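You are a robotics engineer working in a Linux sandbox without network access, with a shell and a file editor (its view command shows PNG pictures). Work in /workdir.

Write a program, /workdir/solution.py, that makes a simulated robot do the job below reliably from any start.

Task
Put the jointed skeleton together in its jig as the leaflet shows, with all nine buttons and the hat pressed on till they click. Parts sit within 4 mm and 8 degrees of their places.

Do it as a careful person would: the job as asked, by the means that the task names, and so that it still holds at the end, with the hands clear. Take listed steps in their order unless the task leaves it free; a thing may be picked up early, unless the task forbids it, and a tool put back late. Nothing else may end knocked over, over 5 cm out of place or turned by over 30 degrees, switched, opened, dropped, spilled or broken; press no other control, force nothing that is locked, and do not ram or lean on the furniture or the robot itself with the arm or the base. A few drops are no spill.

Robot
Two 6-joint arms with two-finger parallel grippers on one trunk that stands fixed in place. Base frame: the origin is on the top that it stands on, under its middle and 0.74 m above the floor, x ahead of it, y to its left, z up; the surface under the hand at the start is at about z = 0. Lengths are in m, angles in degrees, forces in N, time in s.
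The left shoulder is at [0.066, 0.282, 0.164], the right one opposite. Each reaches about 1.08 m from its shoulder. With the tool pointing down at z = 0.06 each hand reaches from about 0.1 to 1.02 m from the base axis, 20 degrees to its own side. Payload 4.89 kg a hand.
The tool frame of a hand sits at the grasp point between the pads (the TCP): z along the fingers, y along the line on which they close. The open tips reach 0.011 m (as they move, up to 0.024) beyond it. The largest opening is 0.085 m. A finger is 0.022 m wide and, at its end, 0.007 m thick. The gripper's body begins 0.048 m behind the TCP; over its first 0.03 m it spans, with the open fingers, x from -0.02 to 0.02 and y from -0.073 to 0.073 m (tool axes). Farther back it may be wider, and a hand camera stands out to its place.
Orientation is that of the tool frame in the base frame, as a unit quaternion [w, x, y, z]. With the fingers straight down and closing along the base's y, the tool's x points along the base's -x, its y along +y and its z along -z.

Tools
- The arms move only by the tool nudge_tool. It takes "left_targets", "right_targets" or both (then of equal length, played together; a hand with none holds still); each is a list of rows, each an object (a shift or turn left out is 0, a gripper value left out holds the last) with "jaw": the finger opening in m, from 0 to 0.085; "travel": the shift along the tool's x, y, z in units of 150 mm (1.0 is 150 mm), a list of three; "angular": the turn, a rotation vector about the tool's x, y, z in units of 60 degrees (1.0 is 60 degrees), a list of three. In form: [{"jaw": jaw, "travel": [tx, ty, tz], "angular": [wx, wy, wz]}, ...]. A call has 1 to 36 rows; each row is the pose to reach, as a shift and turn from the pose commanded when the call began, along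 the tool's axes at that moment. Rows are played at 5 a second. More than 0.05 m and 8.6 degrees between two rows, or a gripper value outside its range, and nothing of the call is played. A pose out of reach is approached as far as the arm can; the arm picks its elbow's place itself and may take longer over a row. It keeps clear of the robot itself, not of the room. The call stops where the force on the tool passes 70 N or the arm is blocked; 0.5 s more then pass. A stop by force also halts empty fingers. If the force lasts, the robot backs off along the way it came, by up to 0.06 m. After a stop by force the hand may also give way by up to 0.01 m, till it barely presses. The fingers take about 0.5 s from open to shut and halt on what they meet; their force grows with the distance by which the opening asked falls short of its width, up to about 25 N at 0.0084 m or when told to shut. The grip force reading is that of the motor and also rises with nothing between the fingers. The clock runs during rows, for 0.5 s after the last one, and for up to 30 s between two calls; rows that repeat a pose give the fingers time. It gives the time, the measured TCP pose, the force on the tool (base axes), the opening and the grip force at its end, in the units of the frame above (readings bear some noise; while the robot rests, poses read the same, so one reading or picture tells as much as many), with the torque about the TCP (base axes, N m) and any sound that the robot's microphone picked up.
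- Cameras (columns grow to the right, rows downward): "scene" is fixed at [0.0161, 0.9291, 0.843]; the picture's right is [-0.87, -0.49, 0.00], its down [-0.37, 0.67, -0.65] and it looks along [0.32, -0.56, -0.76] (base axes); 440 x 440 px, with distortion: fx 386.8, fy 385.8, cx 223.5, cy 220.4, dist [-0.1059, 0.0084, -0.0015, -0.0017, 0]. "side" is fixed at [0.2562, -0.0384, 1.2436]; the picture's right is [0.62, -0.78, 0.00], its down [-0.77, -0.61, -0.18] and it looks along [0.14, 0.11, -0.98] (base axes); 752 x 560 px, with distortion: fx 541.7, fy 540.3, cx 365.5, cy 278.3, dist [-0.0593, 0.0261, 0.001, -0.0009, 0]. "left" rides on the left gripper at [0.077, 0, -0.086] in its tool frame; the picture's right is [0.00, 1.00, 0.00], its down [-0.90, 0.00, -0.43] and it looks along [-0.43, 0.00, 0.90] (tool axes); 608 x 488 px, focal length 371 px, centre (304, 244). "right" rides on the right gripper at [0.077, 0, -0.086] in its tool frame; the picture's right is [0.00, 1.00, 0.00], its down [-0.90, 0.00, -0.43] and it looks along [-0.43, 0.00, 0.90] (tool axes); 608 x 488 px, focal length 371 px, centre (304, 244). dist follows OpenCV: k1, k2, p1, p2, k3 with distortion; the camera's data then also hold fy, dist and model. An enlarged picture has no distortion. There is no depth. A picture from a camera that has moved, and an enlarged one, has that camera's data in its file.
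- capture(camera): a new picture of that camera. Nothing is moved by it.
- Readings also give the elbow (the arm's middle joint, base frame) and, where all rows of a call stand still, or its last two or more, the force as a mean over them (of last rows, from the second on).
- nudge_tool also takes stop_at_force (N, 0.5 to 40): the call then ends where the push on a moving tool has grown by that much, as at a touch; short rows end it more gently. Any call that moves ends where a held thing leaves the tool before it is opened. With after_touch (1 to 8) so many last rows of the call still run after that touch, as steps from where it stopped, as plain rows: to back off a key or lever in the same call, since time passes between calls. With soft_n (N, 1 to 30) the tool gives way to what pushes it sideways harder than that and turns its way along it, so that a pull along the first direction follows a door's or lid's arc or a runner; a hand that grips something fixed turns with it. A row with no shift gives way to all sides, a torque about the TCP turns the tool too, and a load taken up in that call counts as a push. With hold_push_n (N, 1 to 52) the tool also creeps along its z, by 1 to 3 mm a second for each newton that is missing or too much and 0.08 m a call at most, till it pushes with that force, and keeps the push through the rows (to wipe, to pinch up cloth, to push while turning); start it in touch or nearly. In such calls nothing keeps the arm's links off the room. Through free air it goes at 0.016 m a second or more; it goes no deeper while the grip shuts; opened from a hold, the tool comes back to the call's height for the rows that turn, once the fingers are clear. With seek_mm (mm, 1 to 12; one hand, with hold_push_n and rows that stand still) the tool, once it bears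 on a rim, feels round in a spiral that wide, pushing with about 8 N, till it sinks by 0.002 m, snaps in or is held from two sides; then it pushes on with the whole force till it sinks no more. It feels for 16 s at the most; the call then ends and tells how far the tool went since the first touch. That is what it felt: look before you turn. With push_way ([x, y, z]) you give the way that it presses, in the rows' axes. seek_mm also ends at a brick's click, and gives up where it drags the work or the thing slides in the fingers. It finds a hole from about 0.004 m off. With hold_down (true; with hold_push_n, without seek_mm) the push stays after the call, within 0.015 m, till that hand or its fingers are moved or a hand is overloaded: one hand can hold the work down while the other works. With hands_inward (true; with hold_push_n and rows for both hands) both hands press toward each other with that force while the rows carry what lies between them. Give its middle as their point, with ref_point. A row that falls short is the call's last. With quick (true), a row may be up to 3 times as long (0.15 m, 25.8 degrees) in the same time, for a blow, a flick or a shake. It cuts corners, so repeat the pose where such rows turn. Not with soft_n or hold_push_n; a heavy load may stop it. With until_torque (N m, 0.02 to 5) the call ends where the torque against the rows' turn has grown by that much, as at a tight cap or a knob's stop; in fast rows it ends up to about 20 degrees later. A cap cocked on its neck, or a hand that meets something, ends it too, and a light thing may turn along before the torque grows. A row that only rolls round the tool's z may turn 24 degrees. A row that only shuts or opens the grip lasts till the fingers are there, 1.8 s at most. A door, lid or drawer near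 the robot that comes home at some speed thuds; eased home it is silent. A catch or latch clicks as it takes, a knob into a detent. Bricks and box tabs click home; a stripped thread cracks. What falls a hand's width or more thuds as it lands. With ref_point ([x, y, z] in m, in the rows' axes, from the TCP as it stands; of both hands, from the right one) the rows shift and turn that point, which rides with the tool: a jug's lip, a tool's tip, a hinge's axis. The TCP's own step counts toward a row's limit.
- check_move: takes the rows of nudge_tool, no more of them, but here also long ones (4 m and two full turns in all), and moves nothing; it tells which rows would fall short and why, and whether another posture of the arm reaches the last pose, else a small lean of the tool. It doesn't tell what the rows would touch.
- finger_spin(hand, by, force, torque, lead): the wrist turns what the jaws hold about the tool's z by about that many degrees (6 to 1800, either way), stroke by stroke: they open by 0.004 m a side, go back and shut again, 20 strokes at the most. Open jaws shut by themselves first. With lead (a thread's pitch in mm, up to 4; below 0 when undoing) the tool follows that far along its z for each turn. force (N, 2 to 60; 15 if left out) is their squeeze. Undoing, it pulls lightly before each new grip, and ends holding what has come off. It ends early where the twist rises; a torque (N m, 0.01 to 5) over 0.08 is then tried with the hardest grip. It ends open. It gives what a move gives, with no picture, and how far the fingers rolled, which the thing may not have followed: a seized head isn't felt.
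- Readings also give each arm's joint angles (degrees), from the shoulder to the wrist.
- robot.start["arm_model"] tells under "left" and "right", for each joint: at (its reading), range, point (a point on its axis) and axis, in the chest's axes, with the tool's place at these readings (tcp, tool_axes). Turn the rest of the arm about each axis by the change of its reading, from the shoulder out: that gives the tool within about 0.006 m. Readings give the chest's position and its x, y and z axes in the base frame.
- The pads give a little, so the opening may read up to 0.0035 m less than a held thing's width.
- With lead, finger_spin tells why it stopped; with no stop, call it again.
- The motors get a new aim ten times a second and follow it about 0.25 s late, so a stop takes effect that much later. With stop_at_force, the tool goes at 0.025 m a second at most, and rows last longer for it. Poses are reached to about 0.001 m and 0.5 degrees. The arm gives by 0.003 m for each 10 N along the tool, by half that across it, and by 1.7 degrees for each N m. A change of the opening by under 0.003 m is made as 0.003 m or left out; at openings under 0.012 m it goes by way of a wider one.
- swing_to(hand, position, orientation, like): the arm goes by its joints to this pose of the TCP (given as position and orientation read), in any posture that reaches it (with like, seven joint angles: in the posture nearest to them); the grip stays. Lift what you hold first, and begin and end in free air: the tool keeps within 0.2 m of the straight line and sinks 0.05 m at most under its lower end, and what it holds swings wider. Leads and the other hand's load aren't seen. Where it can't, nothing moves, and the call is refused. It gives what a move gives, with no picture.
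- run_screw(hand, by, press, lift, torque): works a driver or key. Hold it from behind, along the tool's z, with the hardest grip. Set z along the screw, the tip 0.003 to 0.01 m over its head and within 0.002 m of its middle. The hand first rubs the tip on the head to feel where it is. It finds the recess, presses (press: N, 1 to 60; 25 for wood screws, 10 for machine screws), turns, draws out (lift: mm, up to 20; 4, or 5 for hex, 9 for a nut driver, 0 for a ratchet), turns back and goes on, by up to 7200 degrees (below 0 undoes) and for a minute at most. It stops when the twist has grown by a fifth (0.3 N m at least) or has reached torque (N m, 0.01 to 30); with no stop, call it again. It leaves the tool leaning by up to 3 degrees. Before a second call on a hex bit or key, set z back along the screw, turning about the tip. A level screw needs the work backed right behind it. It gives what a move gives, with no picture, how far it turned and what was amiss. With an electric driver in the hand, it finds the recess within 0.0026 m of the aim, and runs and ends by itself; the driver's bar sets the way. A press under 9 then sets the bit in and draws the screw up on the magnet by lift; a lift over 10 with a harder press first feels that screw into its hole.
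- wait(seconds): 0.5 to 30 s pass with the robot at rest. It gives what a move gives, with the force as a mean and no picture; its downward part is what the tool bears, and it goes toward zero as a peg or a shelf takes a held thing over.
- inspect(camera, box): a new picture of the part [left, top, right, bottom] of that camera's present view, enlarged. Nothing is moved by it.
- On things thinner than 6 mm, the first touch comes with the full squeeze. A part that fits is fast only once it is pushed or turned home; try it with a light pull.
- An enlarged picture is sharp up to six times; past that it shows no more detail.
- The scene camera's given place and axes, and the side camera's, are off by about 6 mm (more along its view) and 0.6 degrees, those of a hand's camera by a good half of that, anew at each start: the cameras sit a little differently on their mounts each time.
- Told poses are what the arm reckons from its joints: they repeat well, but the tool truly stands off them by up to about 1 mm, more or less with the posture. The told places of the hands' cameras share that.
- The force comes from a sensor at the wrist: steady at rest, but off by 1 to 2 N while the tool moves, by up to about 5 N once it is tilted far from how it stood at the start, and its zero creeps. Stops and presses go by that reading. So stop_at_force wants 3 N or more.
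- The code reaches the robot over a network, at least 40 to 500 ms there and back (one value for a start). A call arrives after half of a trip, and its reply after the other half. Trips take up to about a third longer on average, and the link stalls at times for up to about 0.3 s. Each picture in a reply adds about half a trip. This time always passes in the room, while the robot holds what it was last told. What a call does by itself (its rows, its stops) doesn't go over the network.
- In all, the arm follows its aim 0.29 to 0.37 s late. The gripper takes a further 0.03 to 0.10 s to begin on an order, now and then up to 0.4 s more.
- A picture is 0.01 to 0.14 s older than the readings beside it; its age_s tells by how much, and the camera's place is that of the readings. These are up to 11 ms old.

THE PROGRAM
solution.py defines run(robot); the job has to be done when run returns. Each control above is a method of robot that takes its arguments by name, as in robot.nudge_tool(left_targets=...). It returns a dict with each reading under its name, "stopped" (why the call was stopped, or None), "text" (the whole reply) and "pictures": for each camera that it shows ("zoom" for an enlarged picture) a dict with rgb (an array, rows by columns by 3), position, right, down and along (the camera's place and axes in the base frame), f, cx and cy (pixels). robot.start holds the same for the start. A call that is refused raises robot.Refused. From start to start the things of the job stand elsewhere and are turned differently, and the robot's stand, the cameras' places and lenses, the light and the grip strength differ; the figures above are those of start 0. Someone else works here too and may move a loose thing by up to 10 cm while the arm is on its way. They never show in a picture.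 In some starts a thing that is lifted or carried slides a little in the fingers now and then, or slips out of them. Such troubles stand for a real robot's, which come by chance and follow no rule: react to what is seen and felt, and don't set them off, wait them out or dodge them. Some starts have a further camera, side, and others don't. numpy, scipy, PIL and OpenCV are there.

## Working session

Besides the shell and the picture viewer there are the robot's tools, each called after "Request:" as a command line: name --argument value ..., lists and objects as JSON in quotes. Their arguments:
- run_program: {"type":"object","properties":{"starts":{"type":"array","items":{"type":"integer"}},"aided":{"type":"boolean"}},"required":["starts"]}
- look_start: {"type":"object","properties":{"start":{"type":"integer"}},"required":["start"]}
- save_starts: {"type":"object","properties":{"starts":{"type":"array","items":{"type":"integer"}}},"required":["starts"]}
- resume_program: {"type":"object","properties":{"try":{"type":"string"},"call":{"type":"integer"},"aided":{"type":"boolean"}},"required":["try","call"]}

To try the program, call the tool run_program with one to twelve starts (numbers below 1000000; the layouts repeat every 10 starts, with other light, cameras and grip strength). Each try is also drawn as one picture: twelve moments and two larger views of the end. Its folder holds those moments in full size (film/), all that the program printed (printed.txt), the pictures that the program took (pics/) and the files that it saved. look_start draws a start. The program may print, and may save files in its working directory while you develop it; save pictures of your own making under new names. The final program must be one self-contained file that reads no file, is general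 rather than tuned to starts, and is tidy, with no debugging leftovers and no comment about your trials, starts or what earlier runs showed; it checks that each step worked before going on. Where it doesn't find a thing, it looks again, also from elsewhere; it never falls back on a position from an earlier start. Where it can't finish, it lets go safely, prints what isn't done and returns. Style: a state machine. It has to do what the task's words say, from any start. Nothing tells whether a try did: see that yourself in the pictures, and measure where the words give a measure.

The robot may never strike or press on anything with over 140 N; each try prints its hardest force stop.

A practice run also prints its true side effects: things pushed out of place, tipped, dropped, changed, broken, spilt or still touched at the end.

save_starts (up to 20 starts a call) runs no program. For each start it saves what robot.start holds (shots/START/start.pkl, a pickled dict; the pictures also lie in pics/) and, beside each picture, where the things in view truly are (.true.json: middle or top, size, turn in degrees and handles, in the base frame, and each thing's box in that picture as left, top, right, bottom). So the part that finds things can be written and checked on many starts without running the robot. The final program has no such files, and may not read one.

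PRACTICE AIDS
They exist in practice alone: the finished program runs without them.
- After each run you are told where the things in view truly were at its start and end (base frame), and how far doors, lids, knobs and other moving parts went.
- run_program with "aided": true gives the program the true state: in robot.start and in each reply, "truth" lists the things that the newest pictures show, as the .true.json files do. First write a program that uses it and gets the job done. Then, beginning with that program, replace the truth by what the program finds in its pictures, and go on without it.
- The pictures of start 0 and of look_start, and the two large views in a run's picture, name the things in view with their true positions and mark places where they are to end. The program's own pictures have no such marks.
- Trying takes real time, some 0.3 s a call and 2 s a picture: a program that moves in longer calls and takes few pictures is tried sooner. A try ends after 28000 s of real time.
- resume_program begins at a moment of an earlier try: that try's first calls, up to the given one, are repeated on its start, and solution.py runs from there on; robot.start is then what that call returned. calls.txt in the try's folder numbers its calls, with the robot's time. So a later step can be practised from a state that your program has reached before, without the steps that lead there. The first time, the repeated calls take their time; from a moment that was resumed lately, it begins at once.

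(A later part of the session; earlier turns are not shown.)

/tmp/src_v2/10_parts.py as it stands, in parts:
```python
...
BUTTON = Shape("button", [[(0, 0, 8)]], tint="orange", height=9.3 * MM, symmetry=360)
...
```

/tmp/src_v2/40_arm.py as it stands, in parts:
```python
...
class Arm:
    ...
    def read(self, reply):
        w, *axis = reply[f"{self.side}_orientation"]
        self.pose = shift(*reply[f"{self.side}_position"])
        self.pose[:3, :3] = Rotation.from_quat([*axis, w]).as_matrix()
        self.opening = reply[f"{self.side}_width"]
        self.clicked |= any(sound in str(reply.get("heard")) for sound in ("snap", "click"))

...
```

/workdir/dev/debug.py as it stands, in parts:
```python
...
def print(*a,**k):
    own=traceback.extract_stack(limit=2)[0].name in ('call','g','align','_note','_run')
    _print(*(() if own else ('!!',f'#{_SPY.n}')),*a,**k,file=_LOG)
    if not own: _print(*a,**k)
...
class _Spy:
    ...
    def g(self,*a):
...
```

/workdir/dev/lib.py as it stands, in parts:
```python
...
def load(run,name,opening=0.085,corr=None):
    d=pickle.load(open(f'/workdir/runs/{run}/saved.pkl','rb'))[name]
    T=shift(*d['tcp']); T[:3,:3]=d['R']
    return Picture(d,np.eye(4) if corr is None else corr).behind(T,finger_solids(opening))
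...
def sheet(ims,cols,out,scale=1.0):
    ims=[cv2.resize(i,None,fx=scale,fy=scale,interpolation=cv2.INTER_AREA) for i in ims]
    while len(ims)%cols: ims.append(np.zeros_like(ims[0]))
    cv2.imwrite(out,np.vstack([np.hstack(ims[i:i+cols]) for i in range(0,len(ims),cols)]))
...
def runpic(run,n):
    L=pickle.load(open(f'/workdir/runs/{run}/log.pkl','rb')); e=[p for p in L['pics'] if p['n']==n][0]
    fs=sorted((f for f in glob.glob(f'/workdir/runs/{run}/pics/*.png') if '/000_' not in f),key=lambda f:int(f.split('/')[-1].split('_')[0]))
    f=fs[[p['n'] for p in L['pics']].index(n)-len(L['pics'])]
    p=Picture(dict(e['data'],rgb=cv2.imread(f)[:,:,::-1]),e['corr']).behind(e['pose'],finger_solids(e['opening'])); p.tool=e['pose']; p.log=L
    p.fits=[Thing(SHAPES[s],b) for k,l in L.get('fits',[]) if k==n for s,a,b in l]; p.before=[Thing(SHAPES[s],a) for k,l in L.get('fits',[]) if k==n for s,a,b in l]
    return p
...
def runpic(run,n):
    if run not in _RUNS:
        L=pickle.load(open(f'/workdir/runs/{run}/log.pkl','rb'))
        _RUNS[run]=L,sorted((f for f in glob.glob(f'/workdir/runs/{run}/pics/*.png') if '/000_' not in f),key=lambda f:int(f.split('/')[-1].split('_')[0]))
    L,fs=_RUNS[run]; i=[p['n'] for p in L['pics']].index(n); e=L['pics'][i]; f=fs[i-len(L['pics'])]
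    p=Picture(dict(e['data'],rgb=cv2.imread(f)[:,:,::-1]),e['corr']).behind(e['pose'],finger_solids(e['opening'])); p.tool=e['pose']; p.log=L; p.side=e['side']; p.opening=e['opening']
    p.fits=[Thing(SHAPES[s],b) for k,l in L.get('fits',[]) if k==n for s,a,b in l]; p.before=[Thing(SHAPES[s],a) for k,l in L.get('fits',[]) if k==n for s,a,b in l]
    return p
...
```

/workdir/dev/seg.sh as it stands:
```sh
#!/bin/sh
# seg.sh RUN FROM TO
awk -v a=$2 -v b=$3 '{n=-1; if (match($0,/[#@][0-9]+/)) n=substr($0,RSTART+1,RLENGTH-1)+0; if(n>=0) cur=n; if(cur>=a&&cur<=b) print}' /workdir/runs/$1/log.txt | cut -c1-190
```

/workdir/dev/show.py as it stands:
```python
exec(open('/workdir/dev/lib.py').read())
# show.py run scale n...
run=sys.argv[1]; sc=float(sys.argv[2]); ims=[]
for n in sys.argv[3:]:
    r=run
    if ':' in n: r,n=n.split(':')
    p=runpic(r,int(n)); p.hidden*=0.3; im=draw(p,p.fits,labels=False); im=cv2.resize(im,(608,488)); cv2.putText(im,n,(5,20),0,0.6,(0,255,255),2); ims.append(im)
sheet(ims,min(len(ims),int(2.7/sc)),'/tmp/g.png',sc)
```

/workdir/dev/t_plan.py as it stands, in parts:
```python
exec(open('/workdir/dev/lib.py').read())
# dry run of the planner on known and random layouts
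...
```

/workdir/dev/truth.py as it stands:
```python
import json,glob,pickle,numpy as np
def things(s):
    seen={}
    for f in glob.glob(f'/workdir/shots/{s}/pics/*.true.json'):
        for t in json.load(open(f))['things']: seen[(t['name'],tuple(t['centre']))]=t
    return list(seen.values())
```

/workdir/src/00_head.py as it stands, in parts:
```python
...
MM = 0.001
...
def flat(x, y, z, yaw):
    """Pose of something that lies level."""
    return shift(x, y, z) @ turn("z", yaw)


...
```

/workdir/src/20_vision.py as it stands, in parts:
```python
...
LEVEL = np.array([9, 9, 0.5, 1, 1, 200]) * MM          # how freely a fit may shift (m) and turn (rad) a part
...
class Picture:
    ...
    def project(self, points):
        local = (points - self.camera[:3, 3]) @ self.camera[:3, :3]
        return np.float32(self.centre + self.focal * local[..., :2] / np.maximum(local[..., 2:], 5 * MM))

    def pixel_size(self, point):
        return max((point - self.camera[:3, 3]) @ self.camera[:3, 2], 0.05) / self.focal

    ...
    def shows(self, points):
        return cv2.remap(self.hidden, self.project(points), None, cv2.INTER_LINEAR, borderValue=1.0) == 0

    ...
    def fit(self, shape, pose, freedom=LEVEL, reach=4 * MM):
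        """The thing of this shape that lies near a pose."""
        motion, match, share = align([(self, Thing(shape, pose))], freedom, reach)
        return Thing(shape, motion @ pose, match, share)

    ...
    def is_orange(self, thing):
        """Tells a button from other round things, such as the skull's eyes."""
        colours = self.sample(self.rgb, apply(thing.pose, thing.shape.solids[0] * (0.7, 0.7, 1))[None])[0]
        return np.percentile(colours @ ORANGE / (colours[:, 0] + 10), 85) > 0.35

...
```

Request:
run_program --starts '[50,51,52,53,54,55,56,57,58,59]'

```text
start 50: the program ran to its end; ended at 1418 s after 1123 calls; force stops 0; side effects: none; picture: runs/021_start50/film.png
truly, at the start (base frame, m): rib cage middle [0.269, 0.396, 0.011], turned -6.0 degrees; forearm bone middle [0.138, 0.618, 0.011], turned 120.0 degrees; shin bone middle [0.584, 0.629, 0.011], turned -100.0 degrees; forearm bone middle [0.328, -0.19, 0.011], turned 125.0 degrees; shin bone middle [0.445, -0.187, 0.011], turned -165.0 degrees; skull middle [0.105, -0.23, 0.007], turned -104.0 degrees; upper arm bone middle [0.34, 0.672, 0.004], turned 147.0 degrees; thigh bone middle [0.605, 0.53, 0.004], turned 122.0 degrees; upper arm bone middle [0.666, -0.343, 0.004], turned 1.0 degrees; thigh bone middle [0.639, -0.139, 0.004], turned -11.0 degrees; orange button middle [0.39, 0.371, 0.006], turned 164.0 degrees; orange button middle [0.427, 0.415, 0.006], turned 71.0 degrees; orange button middle [0.592, 0.46, 0.006], turned 11.0 degrees; orange button middle [0.449, 0.513, 0.006], turned -9.0 degrees; orange button middle [0.472, -0.414, 0.006], turned -11.0 degrees; orange button middle [0.272, -0.347, 0.006], turned -72.0 degrees
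truly, at the end (base frame, m): rib cage middle [0.345, 0.129, 0.02], turned 0.0 degrees; forearm bone middle [0.448, 0.092, 0.02], turned 14.0 degrees; shin bone middle [0.287, -0.046, 0.02], turned 5.0 degrees; forearm bone middle [0.245, 0.092, 0.02], turned -8.0 degrees; shin bone middle [0.404, -0.046, 0.02], turned -6.0 degrees; skull middle [0.346, 0.227, 0.024], turned -1.0 degrees; upper arm bone middle [0.275, 0.15, 0.021], turned 132.0 degrees; thigh bone middle [0.386, 0.028, 0.021], turned 17.0 degrees; upper arm bone middle [0.415, 0.15, 0.021], turned 47.0 degrees; thigh bone middle [0.306, 0.028, 0.021], turned -17.0 degrees; orange button middle [0.345, 0.194, 0.031], turned 135.0 degrees; orange button middle [0.299, 0.172, 0.031], turned 42.0 degrees; orange button middle [0.391, 0.172, 0.031], turned -18.0 degrees; orange button middle [0.449, 0.513, 0.006], turned -9.0 degrees; orange button middle [0.318, 0.067, 0.031], turned 50.0 degrees; orange button middle [0.374, 0.067, 0.031], turned -43.0 degrees
left shin: the fingers didn't close on the part
left knee button: the part is no longer where it was
left knee button: the part is no longer where it was
left knee button: the part is no longer where it was
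left knee button: no part for it is found within reach
Not done: left knee button, right knee button, hat.

start 51: the program ran to its end; ended at 802 s after 326 calls; force stops 0; side effects: sk forearm a on the floor; picture: runs/021_start51/film.png
truly, at the start (base frame, m): rib cage middle [0.194, 0.204, 0.011], turned 55.0 degrees; forearm bone middle [0.199, 0.431, 0.011], turned 47.0 degrees; shin bone middle [0.277, 0.343, 0.011], turned -81.0 degrees; forearm bone middle [0.307, -0.435, 0.011], turned 142.0 degrees; shin bone middle [0.62, -0.597, 0.011], turned -66.0 degrees; skull middle [0.498, -0.711, 0.007], turned -130.0 degrees; upper arm bone middle [0.403, 0.339, 0.004], turned 65.0 degrees; thigh bone middle [0.378, 0.214, 0.004], turned -137.0 degrees; upper arm bone middle [0.298, -0.715, 0.004], turned -65.0 degrees; thigh bone middle [0.57, -0.491, 0.004], turned -37.0 degrees; orange button middle [0.665, 0.193, 0.006], turned -120.0 degrees; orange button middle [0.459, 0.154, 0.006], turned 43.0 degrees; orange button middle [0.297, 0.422, 0.006], turned -138.0 degrees; orange button middle [0.451, 0.193, 0.006], turned -168.0 degrees; orange button middle [0.427, -0.465, 0.006], turned -142.0 degrees; orange button middle [0.146, -0.484, 0.006], turned 142.0 degrees
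truly, at the end (base frame, m): rib cage middle [0.295, -0.122, 0.02], turned 0.0 degrees; forearm bone middle [0.692, 0.679, -0.735], turned -145.0 degrees; shin bone middle [0.277, 0.343, 0.011], turned -81.0 degrees; forearm bone middle [0.195, -0.157, 0.02], turned -8.0 degrees; shin bone middle [0.62, -0.597, 0.011], turned -66.0 degrees; skull middle [0.498, -0.711, 0.007], turned -130.0 degrees; upper arm bone middle [0.403, 0.339, 0.004], turned 65.0 degrees; thigh bone middle [0.378, 0.214, 0.004], turned -137.0 degrees; upper arm bone middle [0.298, -0.715, 0.004], turned -65.0 degrees; thigh bone middle [0.57, -0.491, 0.004], turned -37.0 degrees; orange button middle [0.665, 0.193, 0.006], turned -120.0 degrees; orange button middle [0.459, 0.154, 0.006], turned 43.0 degrees; orange button middle [0.297, 0.422, 0.006], turned -138.0 degrees; orange button middle [0.451, 0.193, 0.006], turned -168.0 degrees; orange button middle [0.427, -0.465, 0.006], turned -142.0 degrees; orange button middle [0.146, -0.484, 0.006], turned 142.0 degrees
right forearm: the part is no longer where it was
right forearm: the part is no longer where it was
right forearm: the part is no longer where it was
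right forearm: the part is no longer where it was
right forearm: the part is no longer where it was
right forearm: the part is no longer where it was
right forearm: the part is no longer where it was
right forearm: the part is no longer where it was
Not done: right forearm, left shin, right shin, left upper arm, right upper arm, left thigh, right thigh, skull, neck button, left shoulder button, right shoulder button, left elbow button, right elbow button, left hip button, right hip button, left knee button, right knee button, hat.

start 52: the program ran to its end; ended at 1117 s after 622 calls; force stops 0; side effects: none; picture: runs/021_start52/film.png
truly, at the start (base frame, m): rib cage middle [0.238, 0.418, 0.011], turned 112.0 degrees; forearm bone middle [0.565, 0.362, 0.011], turned 147.0 degrees; shin bone middle [0.486, 0.533, 0.011], turned -122.0 degrees; forearm bone middle [0.599, -0.44, 0.011], turned -6.0 degrees; shin bone middle [0.248, -0.247, 0.011], turned 83.0 degrees; skull middle [0.168, -0.099, 0.007], turned 138.0 degrees; upper arm bone middle [0.233, 0.629, 0.004], turned -158.0 degrees; thigh bone middle [0.45, 0.403, 0.004], turned 143.0 degrees; upper arm bone middle [0.502, -0.045, 0.004], turned 173.0 degrees; thigh bone middle [0.59, -0.349, 0.004], turned 99.0 degrees; orange button middle [0.6, 0.452, 0.006], turned 163.0 degrees; orange button middle [0.355, 0.601, 0.006], turned -14.0 degrees; orange button middle [0.353, 0.538, 0.006], turned -155.0 degrees; orange button middle [0.367, 0.398, 0.006], turned 118.0 degrees; orange button middle [0.475, -0.293, 0.006], turned -151.0 degrees; orange button middle [0.238, -0.299, 0.006], turned 10.0 degrees
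truly, at the end (base frame, m): rib cage middle [0.345, 0.128, 0.02], turned 1.0 degrees; forearm bone middle [0.448, 0.092, 0.02], turned 14.0 degrees; shin bone middle [0.287, -0.047, 0.02], turned 6.0 degrees; forearm bone middle [0.245, 0.091, 0.02], turned -8.0 degrees; shin bone middle [0.404, -0.046, 0.02], turned -6.0 degrees; skull middle [0.345, 0.226, 0.024], turned -1.0 degrees; upper arm bone middle [0.274, 0.148, 0.021], turned 132.0 degrees; thigh bone middle [0.305, 0.027, 0.021], turned 163.0 degrees; upper arm bone middle [0.415, 0.149, 0.021], turned -132.0 degrees; thigh bone middle [0.385, 0.028, 0.021], turned -163.0 degrees; orange button middle [0.373, 0.067, 0.031], turned 104.0 degrees; orange button middle [0.355, 0.601, 0.006], turned -14.0 degrees; orange button middle [0.317, 0.066, 0.031], turned 116.0 degrees; orange button middle [0.439, 0.127, 0.031], turned 88.0 degrees; orange button middle [0.298, 0.171, 0.031], turned -95.0 degrees; orange button middle [0.293, -0.012, 0.031], turned 40.0 degrees
right knee button: no part for it is found within reach
Not done: right knee button, hat.

start 53: the program ran to its end; ended at 1155 s after 713 calls; force stops 0; side effects: none; picture: runs/021_start53/film.png
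truly, at the start (base frame, m): rib cage middle [0.073, 0.272, 0.011], turned 73.0 degrees; forearm bone middle [0.392, 0.367, 0.011], turned 143.0 degrees; shin bone middle [0.216, 0.465, 0.011], turned -63.0 degrees; forearm bone middle [0.29, -0.264, 0.011], turned 1.0 degrees; shin bone middle [0.444, -0.493, 0.011], turned -138.0 degrees; skull middle [0.177, -0.249, 0.007], turned 158.0 degrees; upper arm bone middle [0.422, 0.566, 0.004], turned -81.0 degrees; thigh bone middle [0.615, 0.481, 0.004], turned 24.0 degrees; upper arm bone middle [0.464, -0.225, 0.004], turned -24.0 degrees; thigh bone middle [0.441, -0.384, 0.004], turned 108.0 degrees; orange button middle [0.487, 0.311, 0.006], turned -154.0 degrees; orange button middle [0.662, 0.301, 0.006], turned 15.0 degrees; orange button middle [0.474, 0.201, 0.006], turned -60.0 degrees; orange button middle [0.248, 0.385, 0.006], turned 131.0 degrees; orange button middle [0.439, 0.083, 0.006], turned 99.0 degrees; orange button middle [0.304, -0.188, 0.006], turned 149.0 degrees
truly, at the end (base frame, m): rib cage middle [0.295, 0.078, 0.02], turned 0.0 degrees; forearm bone middle [0.399, 0.042, 0.02], turned 14.0 degrees; shin bone middle [0.236, -0.097, 0.02], turned 6.0 degrees; forearm bone middle [0.195, 0.042, 0.02], turned -7.0 degrees; shin bone middle [0.355, -0.096, 0.02], turned -6.0 degrees; skull middle [0.295, 0.177, 0.024], turned 0.0 degrees; upper arm bone middle [0.366, 0.099, 0.021], turned -132.0 degrees; thigh bone middle [0.255, -0.023, 0.021], turned -17.0 degrees; upper arm bone middle [0.225, 0.1, 0.021], turned -48.0 degrees; thigh bone middle [0.336, -0.022, 0.021], turned -162.0 degrees; orange button middle [0.2, 0.078, 0.031], turned -155.0 degrees; orange button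 middle [0.243, -0.062, 0.031], turned -46.0 degrees; orange button middle [0.342, 0.122, 0.031], turned -60.0 degrees; orange button middle [0.391, 0.077, 0.031], turned 102.0 degrees; orange button middle [0.323, 0.017, 0.031], turned 103.0 degrees; orange button middle [0.25, 0.122, 0.031], turned 179.0 degrees
rib cage: stopped in row 5 (right hand): the held thing left the tool; the commanded pose is now the measured one
skull: stopped in row 6 (left hand): the held thing left the tool; the commanded pose is now the measured one
left hip button: the fingers met something on the way down
The skeleton is put together.

start 54: the program ran to its end; ended at 879 s after 541 calls; force stops 0; side effects: none; picture: runs/021_start54/film.png
truly, at the start (base frame, m): rib cage middle [0.27, 0.407, 0.011], turned -108.0 degrees; forearm bone middle [0.39, 0.622, 0.011], turned 117.0 degrees; shin bone middle [0.243, 0.562, 0.011], turned -169.0 degrees; forearm bone middle [0.584, -0.156, 0.011], turned -64.0 degrees; shin bone middle [0.459, -0.314, 0.011], turned 162.0 degrees; skull middle [0.223, -0.248, 0.007], turned -120.0 degrees; upper arm bone middle [0.583, 0.436, 0.004], turned 152.0 degrees; thigh bone middle [0.453, 0.407, 0.004], turned -31.0 degrees; upper arm bone middle [0.158, -0.069, 0.004], turned -98.0 degrees; thigh bone middle [0.359, -0.181, 0.004], turned -66.0 degrees; orange button middle [0.514, 0.508, 0.006], turned -107.0 degrees; orange button middle [0.498, 0.171, 0.006], turned -143.0 degrees; orange button middle [0.421, 0.558, 0.006], turned 73.0 degrees; orange button middle [0.523, 0.351, 0.006], turned -175.0 degrees; orange button middle [0.519, -0.024, 0.006], turned 49.0 degrees; orange button middle [0.446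, -0.163, 0.006], turned 49.0 degrees
truly, at the end (base frame, m): rib cage middle [0.344, 0.128, 0.02], turned 0.0 degrees; forearm bone middle [0.244, 0.092, 0.02], turned -8.0 degrees; shin bone middle [0.286, -0.046, 0.02], turned 6.0 degrees; forearm bone middle [0.448, 0.094, 0.02], turned 13.0 degrees; shin bone middle [0.403, -0.047, 0.02], turned -6.0 degrees; skull middle [0.345, 0.227, 0.024], turned -2.0 degrees; upper arm bone middle [0.274, 0.149, 0.021], turned 132.0 degrees; thigh bone middle [0.304, 0.028, 0.021], turned -17.0 degrees; upper arm bone middle [0.415, 0.15, 0.021], turned -130.0 degrees; thigh bone middle [0.384, 0.027, 0.021], turned 17.0 degrees; orange button middle [0.298, 0.172, 0.031], turned -167.0 degrees; orange button middle [0.249, 0.127, 0.031], turned -174.0 degrees; orange button middle [0.344, 0.194, 0.031], turned 7.0 degrees; orange button middle [0.39, 0.172, 0.031], turned 149.0 degrees; orange button middle [0.44, 0.129, 0.031], turned 43.0 degrees; orange button middle [0.316, 0.067, 0.031], turned 51.0 degrees
hat: stopped in row 18 (right hand): the held thing left the tool; the commanded pose is now the measured one
The skeleton is put together.

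start 55: the program ran to its end; ended at 934 s after 586 calls; force stops 0; side effects: none; picture: runs/021_start55/film.png
truly, at the start (base frame, m): rib cage middle [0.243, 0.457, 0.011], turned 150.0 degrees; forearm bone middle [0.622, 0.404, 0.011], turned 45.0 degrees; shin bone middle [0.639, 0.582, 0.011], turned -173.0 degrees; forearm bone middle [0.093, -0.269, 0.011], turned -49.0 degrees; shin bone middle [0.299, -0.36, 0.011], turned -75.0 degrees; skull middle [0.295, -0.238, 0.007], turned -37.0 degrees; upper arm bone middle [0.179, 0.643, 0.004], turned 148.0 degrees; thigh bone middle [0.481, 0.535, 0.004], turned 152.0 degrees; upper arm bone middle [0.282, -0.444, 0.004], turned -55.0 degrees; thigh bone middle [0.464, -0.217, 0.004], turned 172.0 degrees; orange button middle [0.397, 0.485, 0.006], turned -23.0 degrees; orange button middle [0.357, 0.524, 0.006], turned -82.0 degrees; orange button middle [0.449, 0.68, 0.006], turned 119.0 degrees; orange button middle [0.498, 0.363, 0.006], turned -57.0 degrees; orange button middle [0.532, -0.26, 0.006], turned -35.0 degrees; orange button middle [0.431, -0.342, 0.006], turned -168.0 degrees
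truly, at the end (base frame, m): rib cage middle [0.345, 0.128, 0.02], turned 0.0 degrees; forearm bone middle [0.245, 0.091, 0.02], turned -8.0 degrees; shin bone middle [0.287, -0.046, 0.02], turned 6.0 degrees; forearm bone middle [0.449, 0.092, 0.02], turned 15.0 degrees; shin bone middle [0.403, -0.046, 0.02], turned -6.0 degrees; skull middle [0.346, 0.227, 0.024], turned -1.0 degrees; upper arm bone middle [0.275, 0.149, 0.021], turned -47.0 degrees; thigh bone middle [0.385, 0.028, 0.021], turned 17.0 degrees; upper arm bone middle [0.416, 0.149, 0.021], turned 48.0 degrees; thigh bone middle [0.305, 0.027, 0.021], turned 164.0 degrees; orange button middle [0.317, 0.067, 0.031], turned -84.0 degrees; orange button middle [0.44, 0.127, 0.031], turned -142.0 degrees; orange button middle [0.294, -0.012, 0.031], turned 28.0 degrees; orange button middle [0.373, 0.067, 0.031], turned -88.0 degrees; orange button middle [0.25, 0.127, 0.031], turned 25.0 degrees; orange button middle [0.346, 0.194, 0.031], turned -108.0 degrees
left thigh: the part doesn't go down on its seat
The skeleton is put together.

start 56: the program ran to its end; ended at 1041 s after 642 calls; force stops 0; side effects: none; picture: runs/021_start56/film.png
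truly, at the start (base frame, m): rib cage middle [0.216, 0.405, 0.011], turned 99.0 degrees; forearm bone middle [0.248, 0.626, 0.011], turned 161.0 degrees; shin bone middle [0.482, 0.48, 0.011], turned -81.0 degrees; forearm bone middle [0.292, -0.192, 0.011], turned -11.0 degrees; shin bone middle [0.504, -0.402, 0.011], turned 23.0 degrees; skull middle [0.568, -0.193, 0.007], turned -63.0 degrees; upper arm bone middle [0.489, 0.572, 0.004], turned 10.0 degrees; thigh bone middle [0.449, 0.382, 0.004], turned 27.0 degrees; upper arm bone middle [0.546, -0.273, 0.004], turned 77.0 degrees; thigh bone middle [0.404, -0.211, 0.004], turned 174.0 degrees; orange button middle [0.381, 0.382, 0.006], turned 44.0 degrees; orange button middle [0.541, 0.414, 0.006], turned -92.0 degrees; orange button middle [0.666, 0.496, 0.006], turned -164.0 degrees; orange button middle [0.613, 0.457, 0.006], turned 98.0 degrees; orange button middle [0.502, -0.323, 0.006], turned -140.0 degrees; orange button middle [0.365, -0.483, 0.006], turned 162.0 degrees
truly, at the end (base frame, m): rib cage middle [0.344, 0.128, 0.02], turned 0.0 degrees; forearm bone middle [0.245, 0.092, 0.02], turned -8.0 degrees; shin bone middle [0.287, -0.047, 0.02], turned 5.0 degrees; forearm bone middle [0.449, 0.093, 0.02], turned 16.0 degrees; shin bone middle [0.403, -0.048, 0.02], turned -6.0 degrees; skull middle [0.345, 0.226, 0.024], turned -2.0 degrees; upper arm bone middle [0.415, 0.149, 0.021], turned 48.0 degrees; thigh bone middle [0.305, 0.027, 0.021], turned -16.0 degrees; upper arm bone middle [0.274, 0.149, 0.021], turned 132.0 degrees; thigh bone middle [0.384, 0.027, 0.021], turned -164.0 degrees; orange button middle [0.344, 0.193, 0.031], turned 14.0 degrees; orange button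 middle [0.298, 0.171, 0.031], turned -123.0 degrees; orange button middle [0.439, 0.127, 0.031], turned 166.0 degrees; orange button middle [0.25, 0.127, 0.031], turned 37.0 degrees; orange button middle [0.372, 0.066, 0.031], turned -111.0 degrees; orange button middle [0.294, -0.013, 0.031], turned -107.0 degrees
rib cage: the part is no longer where it was
right upper arm: the part doesn't go down on its seat
right upper arm: the part doesn't go down on its seat
right upper arm: the part doesn't go down on its seat
skull: the part doesn't go down on its seat
skull: the part doesn't go down on its seat
skull: the part doesn't go down on its seat
The skeleton is put together.

start 57: the program ran to its end; ended at 810 s after 533 calls; force stops 0; side effects: none; picture: runs/021_start57/film.png
truly, at the start (base frame, m): rib cage middle [0.311, 0.555, 0.011], turned 42.0 degrees; forearm bone middle [0.434, 0.395, 0.011], turned -74.0 degrees; shin bone middle [0.62, 0.569, 0.011], turned -82.0 degrees; forearm bone middle [0.313, -0.232, 0.011], turned 1.0 degrees; shin bone middle [0.647, -0.24, 0.011], turned -162.0 degrees; skull middle [0.154, -0.053, 0.007], turned 100.0 degrees; upper arm bone middle [0.449, 0.502, 0.004], turned 160.0 degrees; thigh bone middle [0.527, 0.551, 0.004], turned -15.0 degrees; upper arm bone middle [0.334, -0.408, 0.004], turned 0.0 degrees; thigh bone middle [0.507, -0.318, 0.004], turned 142.0 degrees; orange button middle [0.51, 0.233, 0.006], turned -150.0 degrees; orange button middle [0.198, 0.389, 0.006], turned 3.0 degrees; orange button middle [0.683, 0.367, 0.006], turned 80.0 degrees; orange button middle [0.59, 0.484, 0.006], turned -131.0 degrees; orange button middle [0.521, -0.433, 0.006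], turned 58.0 degrees; orange button middle [0.412, -0.292, 0.006], turned -170.0 degrees
truly, at the end (base frame, m): rib cage middle [0.346, 0.128, 0.02], turned 0.0 degrees; forearm bone middle [0.245, 0.092, 0.02], turned -8.0 degrees; shin bone middle [0.287, -0.046, 0.02], turned 6.0 degrees; forearm bone middle [0.449, 0.093, 0.02], turned 15.0 degrees; shin bone middle [0.404, -0.045, 0.02], turned -6.0 degrees; skull middle [0.346, 0.227, 0.024], turned 0.0 degrees; upper arm bone middle [0.416, 0.15, 0.021], turned 47.0 degrees; thigh bone middle [0.306, 0.028, 0.021], turned -17.0 degrees; upper arm bone middle [0.275, 0.15, 0.021], turned 132.0 degrees; thigh bone middle [0.385, 0.028, 0.021], turned -162.0 degrees; orange button middle [0.346, 0.194, 0.031], turned -151.0 degrees; orange button middle [0.294, -0.011, 0.031], turned -28.0 degrees; orange button middle [0.3, 0.172, 0.031], turned -161.0 degrees; orange button middle [0.373, 0.067, 0.031], turned 119.0 degrees; orange button middle [0.317, 0.067, 0.031], turned -139.0 degrees; orange button middle [0.25, 0.128, 0.031], turned -5.0 degrees
The skeleton is put together.

start 58: the program ran to its end; ended at 854 s after 542 calls; force stops 0; side effects: none; picture: runs/021_start58/film.png
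truly, at the start (base frame, m): rib cage middle [0.362, 0.426, 0.011], turned -91.0 degrees; forearm bone middle [0.49, 0.635, 0.011], turned 93.0 degrees; shin bone middle [0.218, 0.523, 0.011], turned -50.0 degrees; forearm bone middle [0.118, -0.099, 0.011], turned -65.0 degrees; shin bone middle [0.276, -0.395, 0.011], turned 57.0 degrees; skull middle [0.447, -0.163, 0.007], turned -29.0 degrees; upper arm bone middle [0.645, 0.468, 0.004], turned 47.0 degrees; thigh bone middle [0.486, 0.342, 0.004], turned 13.0 degrees; upper arm bone middle [0.503, -0.297, 0.004], turned -67.0 degrees; thigh bone middle [0.612, -0.432, 0.004], turned -129.0 degrees; orange button middle [0.506, 0.196, 0.006], turned -67.0 degrees; orange button middle [0.163, 0.383, 0.006], turned 88.0 degrees; orange button middle [0.309, 0.554, 0.006], turned 3.0 degrees; orange button middle [0.517, 0.423, 0.006], turned 39.0 degrees; orange button middle [0.645, -0.319, 0.006], turned -82.0 degrees; orange button middle [0.516, 0.0, 0.006], turned -122.0 degrees
truly, at the end (base frame, m): rib cage middle [0.345, 0.129, 0.02], turned 0.0 degrees; forearm bone middle [0.244, 0.092, 0.02], turned -9.0 degrees; shin bone middle [0.286, -0.047, 0.02], turned 6.0 degrees; forearm bone middle [0.448, 0.093, 0.02], turned 14.0 degrees; shin bone middle [0.403, -0.045, 0.02], turned -5.0 degrees; skull middle [0.345, 0.227, 0.024], turned 0.0 degrees; upper arm bone middle [0.274, 0.15, 0.021], turned -48.0 degrees; thigh bone middle [0.305, 0.028, 0.021], turned -17.0 degrees; upper arm bone middle [0.415, 0.15, 0.021], turned 48.0 degrees; thigh bone middle [0.385, 0.028, 0.021], turned -163.0 degrees; orange button middle [0.317, 0.067, 0.031], turned -66.0 degrees; orange button middle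 [0.396, -0.011, 0.031], turned 28.0 degrees; orange button middle [0.373, 0.067, 0.031], turned -89.0 degrees; orange button middle [0.293, -0.012, 0.031], turned -22.0 degrees; orange button middle [0.25, 0.127, 0.031], turned -11.0 degrees; orange button middle [0.44, 0.128, 0.031], turned -122.0 degrees
The skeleton is put together.

start 59: the program ran to its end; ended at 988 s after 551 calls; force stops 0; side effects: none; picture: runs/021_start59/film.png
truly, at the start (base frame, m): rib cage middle [0.272, 0.412, 0.011], turned -13.0 degrees; forearm bone middle [0.513, 0.17, 0.011], turned 17.0 degrees; shin bone middle [0.669, 0.352, 0.011], turned -157.0 degrees; forearm bone middle [0.599, -0.348, 0.011], turned -35.0 degrees; shin bone middle [0.654, -0.463, 0.011], turned -72.0 degrees; skull middle [0.392, -0.211, 0.007], turned -89.0 degrees; upper arm bone middle [0.581, 0.41, 0.004], turned 35.0 degrees; thigh bone middle [0.561, 0.327, 0.004], turned 87.0 degrees; upper arm bone middle [0.291, -0.284, 0.004], turned 162.0 degrees; thigh bone middle [0.39, -0.367, 0.004], turned 97.0 degrees; orange button middle [0.49, 0.423, 0.006], turned -22.0 degrees; orange button middle [0.427, 0.34, 0.006], turned -67.0 degrees; orange button middle [0.612, 0.488, 0.006], turned 78.0 degrees; orange button middle [0.467, 0.481, 0.006], turned -135.0 degrees; orange button middle [0.174, -0.242, 0.006], turned 5.0 degrees; orange button middle [0.454, -0.297, 0.006], turned 4.0 degrees
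truly, at the end (base frame, m): rib cage middle [0.344, 0.079, 0.02], turned 0.0 degrees; forearm bone middle [0.244, 0.042, 0.02], turned -8.0 degrees; shin bone middle [0.287, -0.096, 0.02], turned 6.0 degrees; forearm bone middle [0.449, 0.044, 0.02], turned 13.0 degrees; shin bone middle [0.404, -0.095, 0.02], turned -4.0 degrees; skull middle [0.345, 0.177, 0.024], turned -2.0 degrees; upper arm bone middle [0.415, 0.101, 0.021], turned 49.0 degrees; thigh bone middle [0.384, -0.021, 0.021], turned 17.0 degrees; upper arm bone middle [0.274, 0.1, 0.021], turned 133.0 degrees; thigh bone middle [0.305, -0.022, 0.021], turned 164.0 degrees; orange button middle [0.39, 0.123, 0.031], turned -52.0 degrees; orange button middle [0.344, 0.145, 0.031], turned -97.0 degrees; orange button middle [0.25, 0.077, 0.031], turned 19.0 degrees; orange button middle [0.298, 0.123, 0.031], turned 165.0 degrees; orange button middle [0.293, -0.061, 0.031], turned 34.0 degrees; orange button middle [0.316, 0.018, 0.031], turned 4.0 degrees
rib cage: the part is no longer where it was
The skeleton is put together.
```

```bash
cd /workdir; for s in 50 51 52 53 54 55 56 57 58 59; do echo "$s $(grep -E '^(  counts|END)' runs/021_start$s/log.txt | tr '\n' ' ') snaps $(grep -c snap runs/021_start$s/log.txt)"; done; dev/seg.sh 021_start51 100 200 | grep -v "n=5 \[6\]" | head -60
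```

```text
50   counts {'button': 7} END clock 1417.5 calls 1123 pics 158 1755s  snaps 7
51   counts complete END clock 801.8 calls 326 pics 84 1077s  snaps 0
52   counts {'button': 8} END clock 1117.3 calls 622 pics 109 1375s  snaps 8
53   counts complete END clock 1154.7 calls 713 pics 95 1280s  snaps 10
54   counts complete END clock 879.1 calls 541 pics 87 1061s  snaps 10
55   counts complete END clock 933.5 calls 586 pics 85 1124s  snaps 10
56   counts complete END clock 1040.8 calls 642 pics 99 1260s  snaps 10
57   counts complete END clock 809.7 calls 533 pics 81 1029s  snaps 10
58   counts complete END clock 853.7 calls 542 pics 82 1034s  snaps 10
59   counts complete END clock 987.9 calls 551 pics 88 1180s  snaps 10
    #103 r n=12 [3] -> p=[ 350.7 -519.6   27.3] F=[-0.4, -0.2, 0.9] w=0.0137  STOP
       short 7.8 side [-0.4  -0.36]
  #105 set_aside -> choose
[224.8s @105 422s] left forearm: right at (353.8,-545.5,0.0 y-173.8 t0.0) offers=3 lean=0 w=14 idle=60.0 cost=0.5
    pic#109 approach/forearm: d=[ 0.11 -0.94 -0.25] rot=[-0.   -0.    0.52] match=0.93 share=0.94
    pic#109 approach/forearm: d=[ 0.38 -0.96 -1.02] rot=[-0.07  0.4   0.5 ] match=0.94 share=0.94
       short 0.0 side [0.42 0.01]
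    pic#117 sight/forearm: d=[ 0.02 -0.16 -0.34] rot=[-0.01 -0.07  0.39] match=0.87 share=0.56
    pic#117 sight/assembly: d=[ 0.31 -0.42 -0.33] rot=[ 0.01  0.09 -0.03] match=0.95 share=0.30
    #122 r n=7 [7] -> p=[ 195.7 -145.9   34.3] F=[-0.6, 0.6, 1.2] w=0.0137  STOP
       short 2.3 side [ 0.28 -0.59]
    pic#125 check/assembly: d=[ 0.17 -0.77 -0.16] rot=[0.02 0.04 0.03] match=0.96 share=0.30
    pic#125 check/forearm: d=[ 0.22  0.52 -1.08] rot=[-0.19  0.5  -0.02] match=0.96 share=0.94
    pic#125 check/forearm: d=[-0.17  0.55 -0.03] rot=[-0.   -0.    0.01] match=0.94 share=0.95
[256.0s @125 445s] right forearm: right at (174.2,456.0,0.2 y46.1 t0.0) offers=0 lean=30 w=14 idle=160.0 cost=14.1
    pic#130 approach/forearm: d=[-0.51  0.69  0.44] rot=[-0.02  0.02 -0.02] match=0.91 share=1.00
    pic#130 approach/forearm: d=[-0.04  0.65 -0.38] rot=[-0.29  0.29  0.11] match=0.91 share=1.00
    #132 r n=6 [6] -> p=[202.7 427.6  27.7] F=[-0.2, 0.7, 0.0] w=0.0204  
       short 0.1 side [-0.07 -0.09]
    #138 r n=13 [3] -> p=[349.9 505.5  27.2] F=[0.1, -0.1, 1.5] w=0.0137  STOP
       short 7.3 side [ 0.38 -0.22]
    #140 r n=4 [] -> p=[350.3 470.3  86.9] F=[0.2, -0.4, 0.0] w=0.0204 {'heard': 'thud, thud'} 
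  #140 set_aside -> choose
[287.8s @140 470s] right forearm: left at (349.2,545.7,0.0 y1.2 t0.0) offers=3 lean=0 w=14 idle=60.0 cost=1.5
    pic#147 approach/forearm: d=[-3.9  -0.09  0.06] rot=[ 0.01 -0.01  1.65] match=0.15 share=0.99
    pic#147 approach/forearm: d=[-3.9   2.17 -6.33] rot=[2.32 7.2  6.49] match=0.16 share=0.96
!! #147 right forearm: the part is no longer where it was
  #147 recover -> look_nearby
  #155 look_nearby -> choose
  #169 search -> choose
[355.7s @169 554s] right forearm: left at (353.2,258.2,25.0 y44.5 t4.2) offers=0 lean=0 w=14 idle=60.0 cost=8.5 ASKEW
    pic#172 approach/forearm: d=[-9.19  1.87  0.64] rot=[0.34 0.02 4.44] match=0.19 share=0.90
    pic#172 approach/forearm: d=[-1.8  2.7 -0.5] rot=[-0.32  0.64  3.95] match=0.22 share=0.82
!! #172 right forearm: the part is no longer where it was
  #172 recover -> look_nearby
  #179 look_nearby -> choose
  #193 search -> choose
[424.0s @193 635s] right forearm: left at (353.3,258.8,24.8 y45.0 t4.9) offers=0 lean=0 w=14 idle=60.0 cost=9.5 ASKEW
    pic#196 approach/forearm: d=[-9.19  1.64  0.86] rot=[ 0.36 -0.06  3.99] match=0.20 share=0.91
    pic#196 approach/forearm: d=[-1.88  2.12 -1.49] rot=[-0.32 -1.83  4.14] match=0.22 share=0.83
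!! #196 right forearm: the part is no longer where it was
  #196 recover -> look_nearby
```

View /workdir/runs/021_start54/film.png

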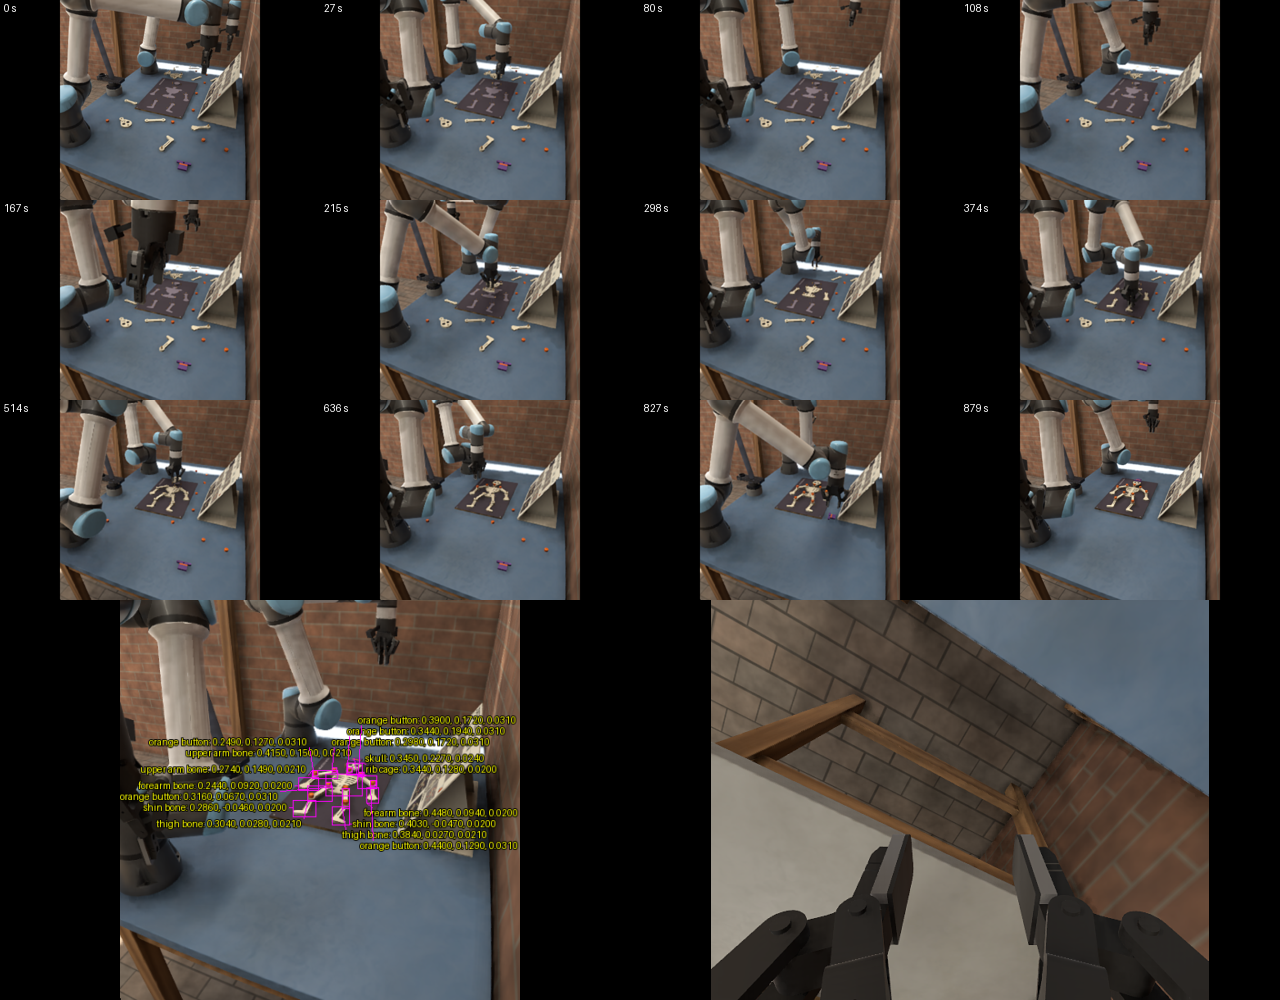

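```bash
cd /workdir; sed -n '128,142p' runs/021_start51/calls.txt | tr '\n' ';'; ls runs/021_start51/film | tr '\n' ' '; python3 dev/show.py 021_start51 0.9 130 147 172
```

```text
128 252.1 s check_move;129 256.0 s nudge_tool;130 256.0 s inspect;131 257.6 s nudge_tool;132 259.5 s nudge_tool;133 260.8 s nudge_tool;134 262.5 s nudge_tool;135 262.6 s check_move;136 264.9 s nudge_tool;137 266.4 s nudge_tool;138 269.6 s nudge_tool;139 270.9 s nudge_tool;140 272.4 s nudge_tool;141 272.7 s check_move;142 277.4 s nudge_tool;00_0s.png 01_27s.png 02_69s.png 03_102s.png 04_148s.png 05_195s.png 06_241s.png 07_306s.png 08_386s.png 09_519s.png 10_649s.png 11_802s.png 
```

View /tmp/g.png

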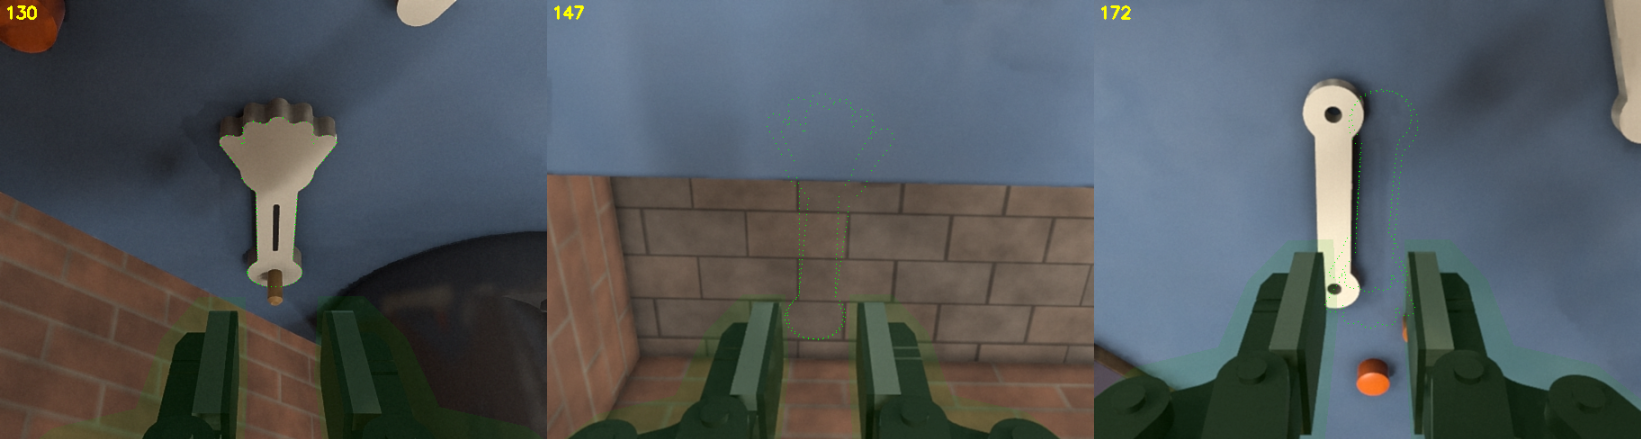

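```bash
cd /workdir; cat > /tmp/a.py <<'E'
exec(open('/workdir/dev/lib.py').read())
ims=[]
for run,xy in (('021_start50',(0.449,0.513)),('021_start52',(0.355,0.601))):
    L=pickle.load(open(f'runs/{run}/log.pkl','rb')); n0=min(L['states']); S=L['states'][n0]; row=[]
    print(run,n0,[np.round(b[:2,3],3).tolist() for a,b,*c in S['loose'] if a=='button'])
    pt=np.array([*xy,0.005])
    for e in L['pics'][1:]:
        if e['n']<=n0 and len(row)<8:
            p=runpic(run,e['n']); p.camera=p.told@S['corr'][e['side']]
            if not p.shows(pt[None,None])[0,0]: continue
            u=p.project(pt); r=0.03/p.pixel_size(pt); t=p.fit(BUTTON,flat(*xy,0,0),LEVEL,4*MM)
            im=cv2.warpAffine(np.uint8(p.rgb[...,::-1]),np.float32([[100/r,0,100-u[0]*100/r],[0,100/r,100-u[1]*100/r]]),(200,200),flags=cv2.INTER_CUBIC)
            cv2.putText(im,f"{e['n']} m{t.match:.2f} s{t.share:.2f} {p.is_orange(t)}",(2,14),0,0.45,(255,0,0),1); row.append(im)
    while len(row)<8: row.append(np.zeros((200,200,3),np.uint8))
    ims+=row
sheet(ims,8,'/tmp/g.png')
E
python3 /tmp/a.py
```

```text
021_start50 118 [[0.389, 0.372], [0.572, -0.233], [0.427, 0.415], [0.272, -0.347], [0.088, -0.322], [0.425, -0.418], [0.47, -0.412]]
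021_start52 114 [[0.367, 0.399], [0.353, 0.539], [0.601, 0.453], [0.433, -0.175], [0.594, -0.237], [0.381, -0.2], [0.475, -0.293], [0.237, -0.299]]
```

View /tmp/g.png

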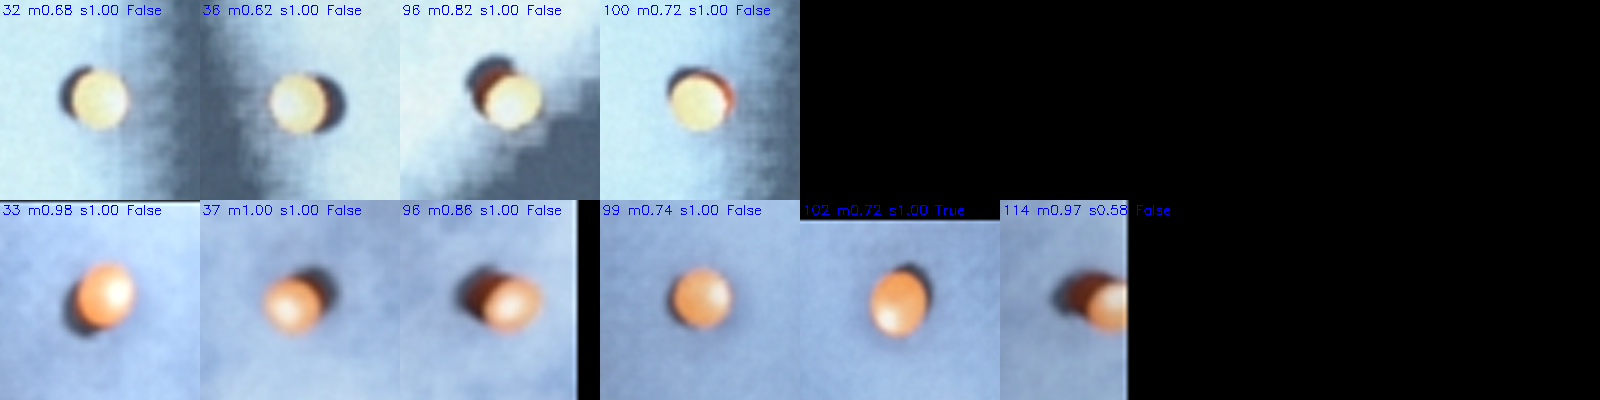

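```bash
cd /workdir; grep -B3 "no longer" runs/021_start50/log.txt | cut -c1-170; python3 dev/show.py 021_start50 0.6 32 100 $(grep "no longer" runs/021_start50/log.txt | sed 's/.*#\([0-9]*\).*/\1/' | tr '\n' ' ')
```

```text
[1062.3s @592 1319s] left knee button: left at (170.8,-328.1,7.3 y4.2 t35.5) offers=0 lean=45 w=16 idle=160.0 cost=16.4 ASKEW
    pic#600 approach/button: d=[3.72 3.12 0.22] rot=[-0.  0.  0.] match=0.22 share=1.00
    pic#600 approach/button: d=[ 0.21  2.86 -0.69] rot=[ 0. -0. -0.] match=0.24 share=1.00
!! #600 left knee button: the part is no longer where it was
--
[1169.2s @762 1447s] left knee button: left at (166.0,-344.0,5.6 y2.8 t34.8) offers=0 lean=45 w=16 idle=160.0 cost=28.0 ASKEW
    pic#770 approach/button: d=[-1.56 -3.03 -0.18] rot=[-0.  0. -0.] match=0.16 share=1.00
    pic#770 approach/button: d=[ 1.56 -4.07 -1.06] rot=[-2.11  4.15  3.09] match=0.28 share=1.00
!! #770 left knee button: the part is no longer where it was
--
[1272.7s @931 1585s] left knee button: left at (169.6,-327.9,6.0 y2.2 t33.5) offers=0 lean=45 w=16 idle=105.0 cost=20.6 ASKEW
    pic#937 approach/button: d=[ 0.43  1.99 -0.49] rot=[ 0. -0. -0.] match=0.14 share=1.00
    pic#937 approach/button: d=[-1.25  2.56 -1.75] rot=[0.42 0.65 0.86] match=0.22 share=1.00
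!! #937 left knee button: the part is no longer where it was
```

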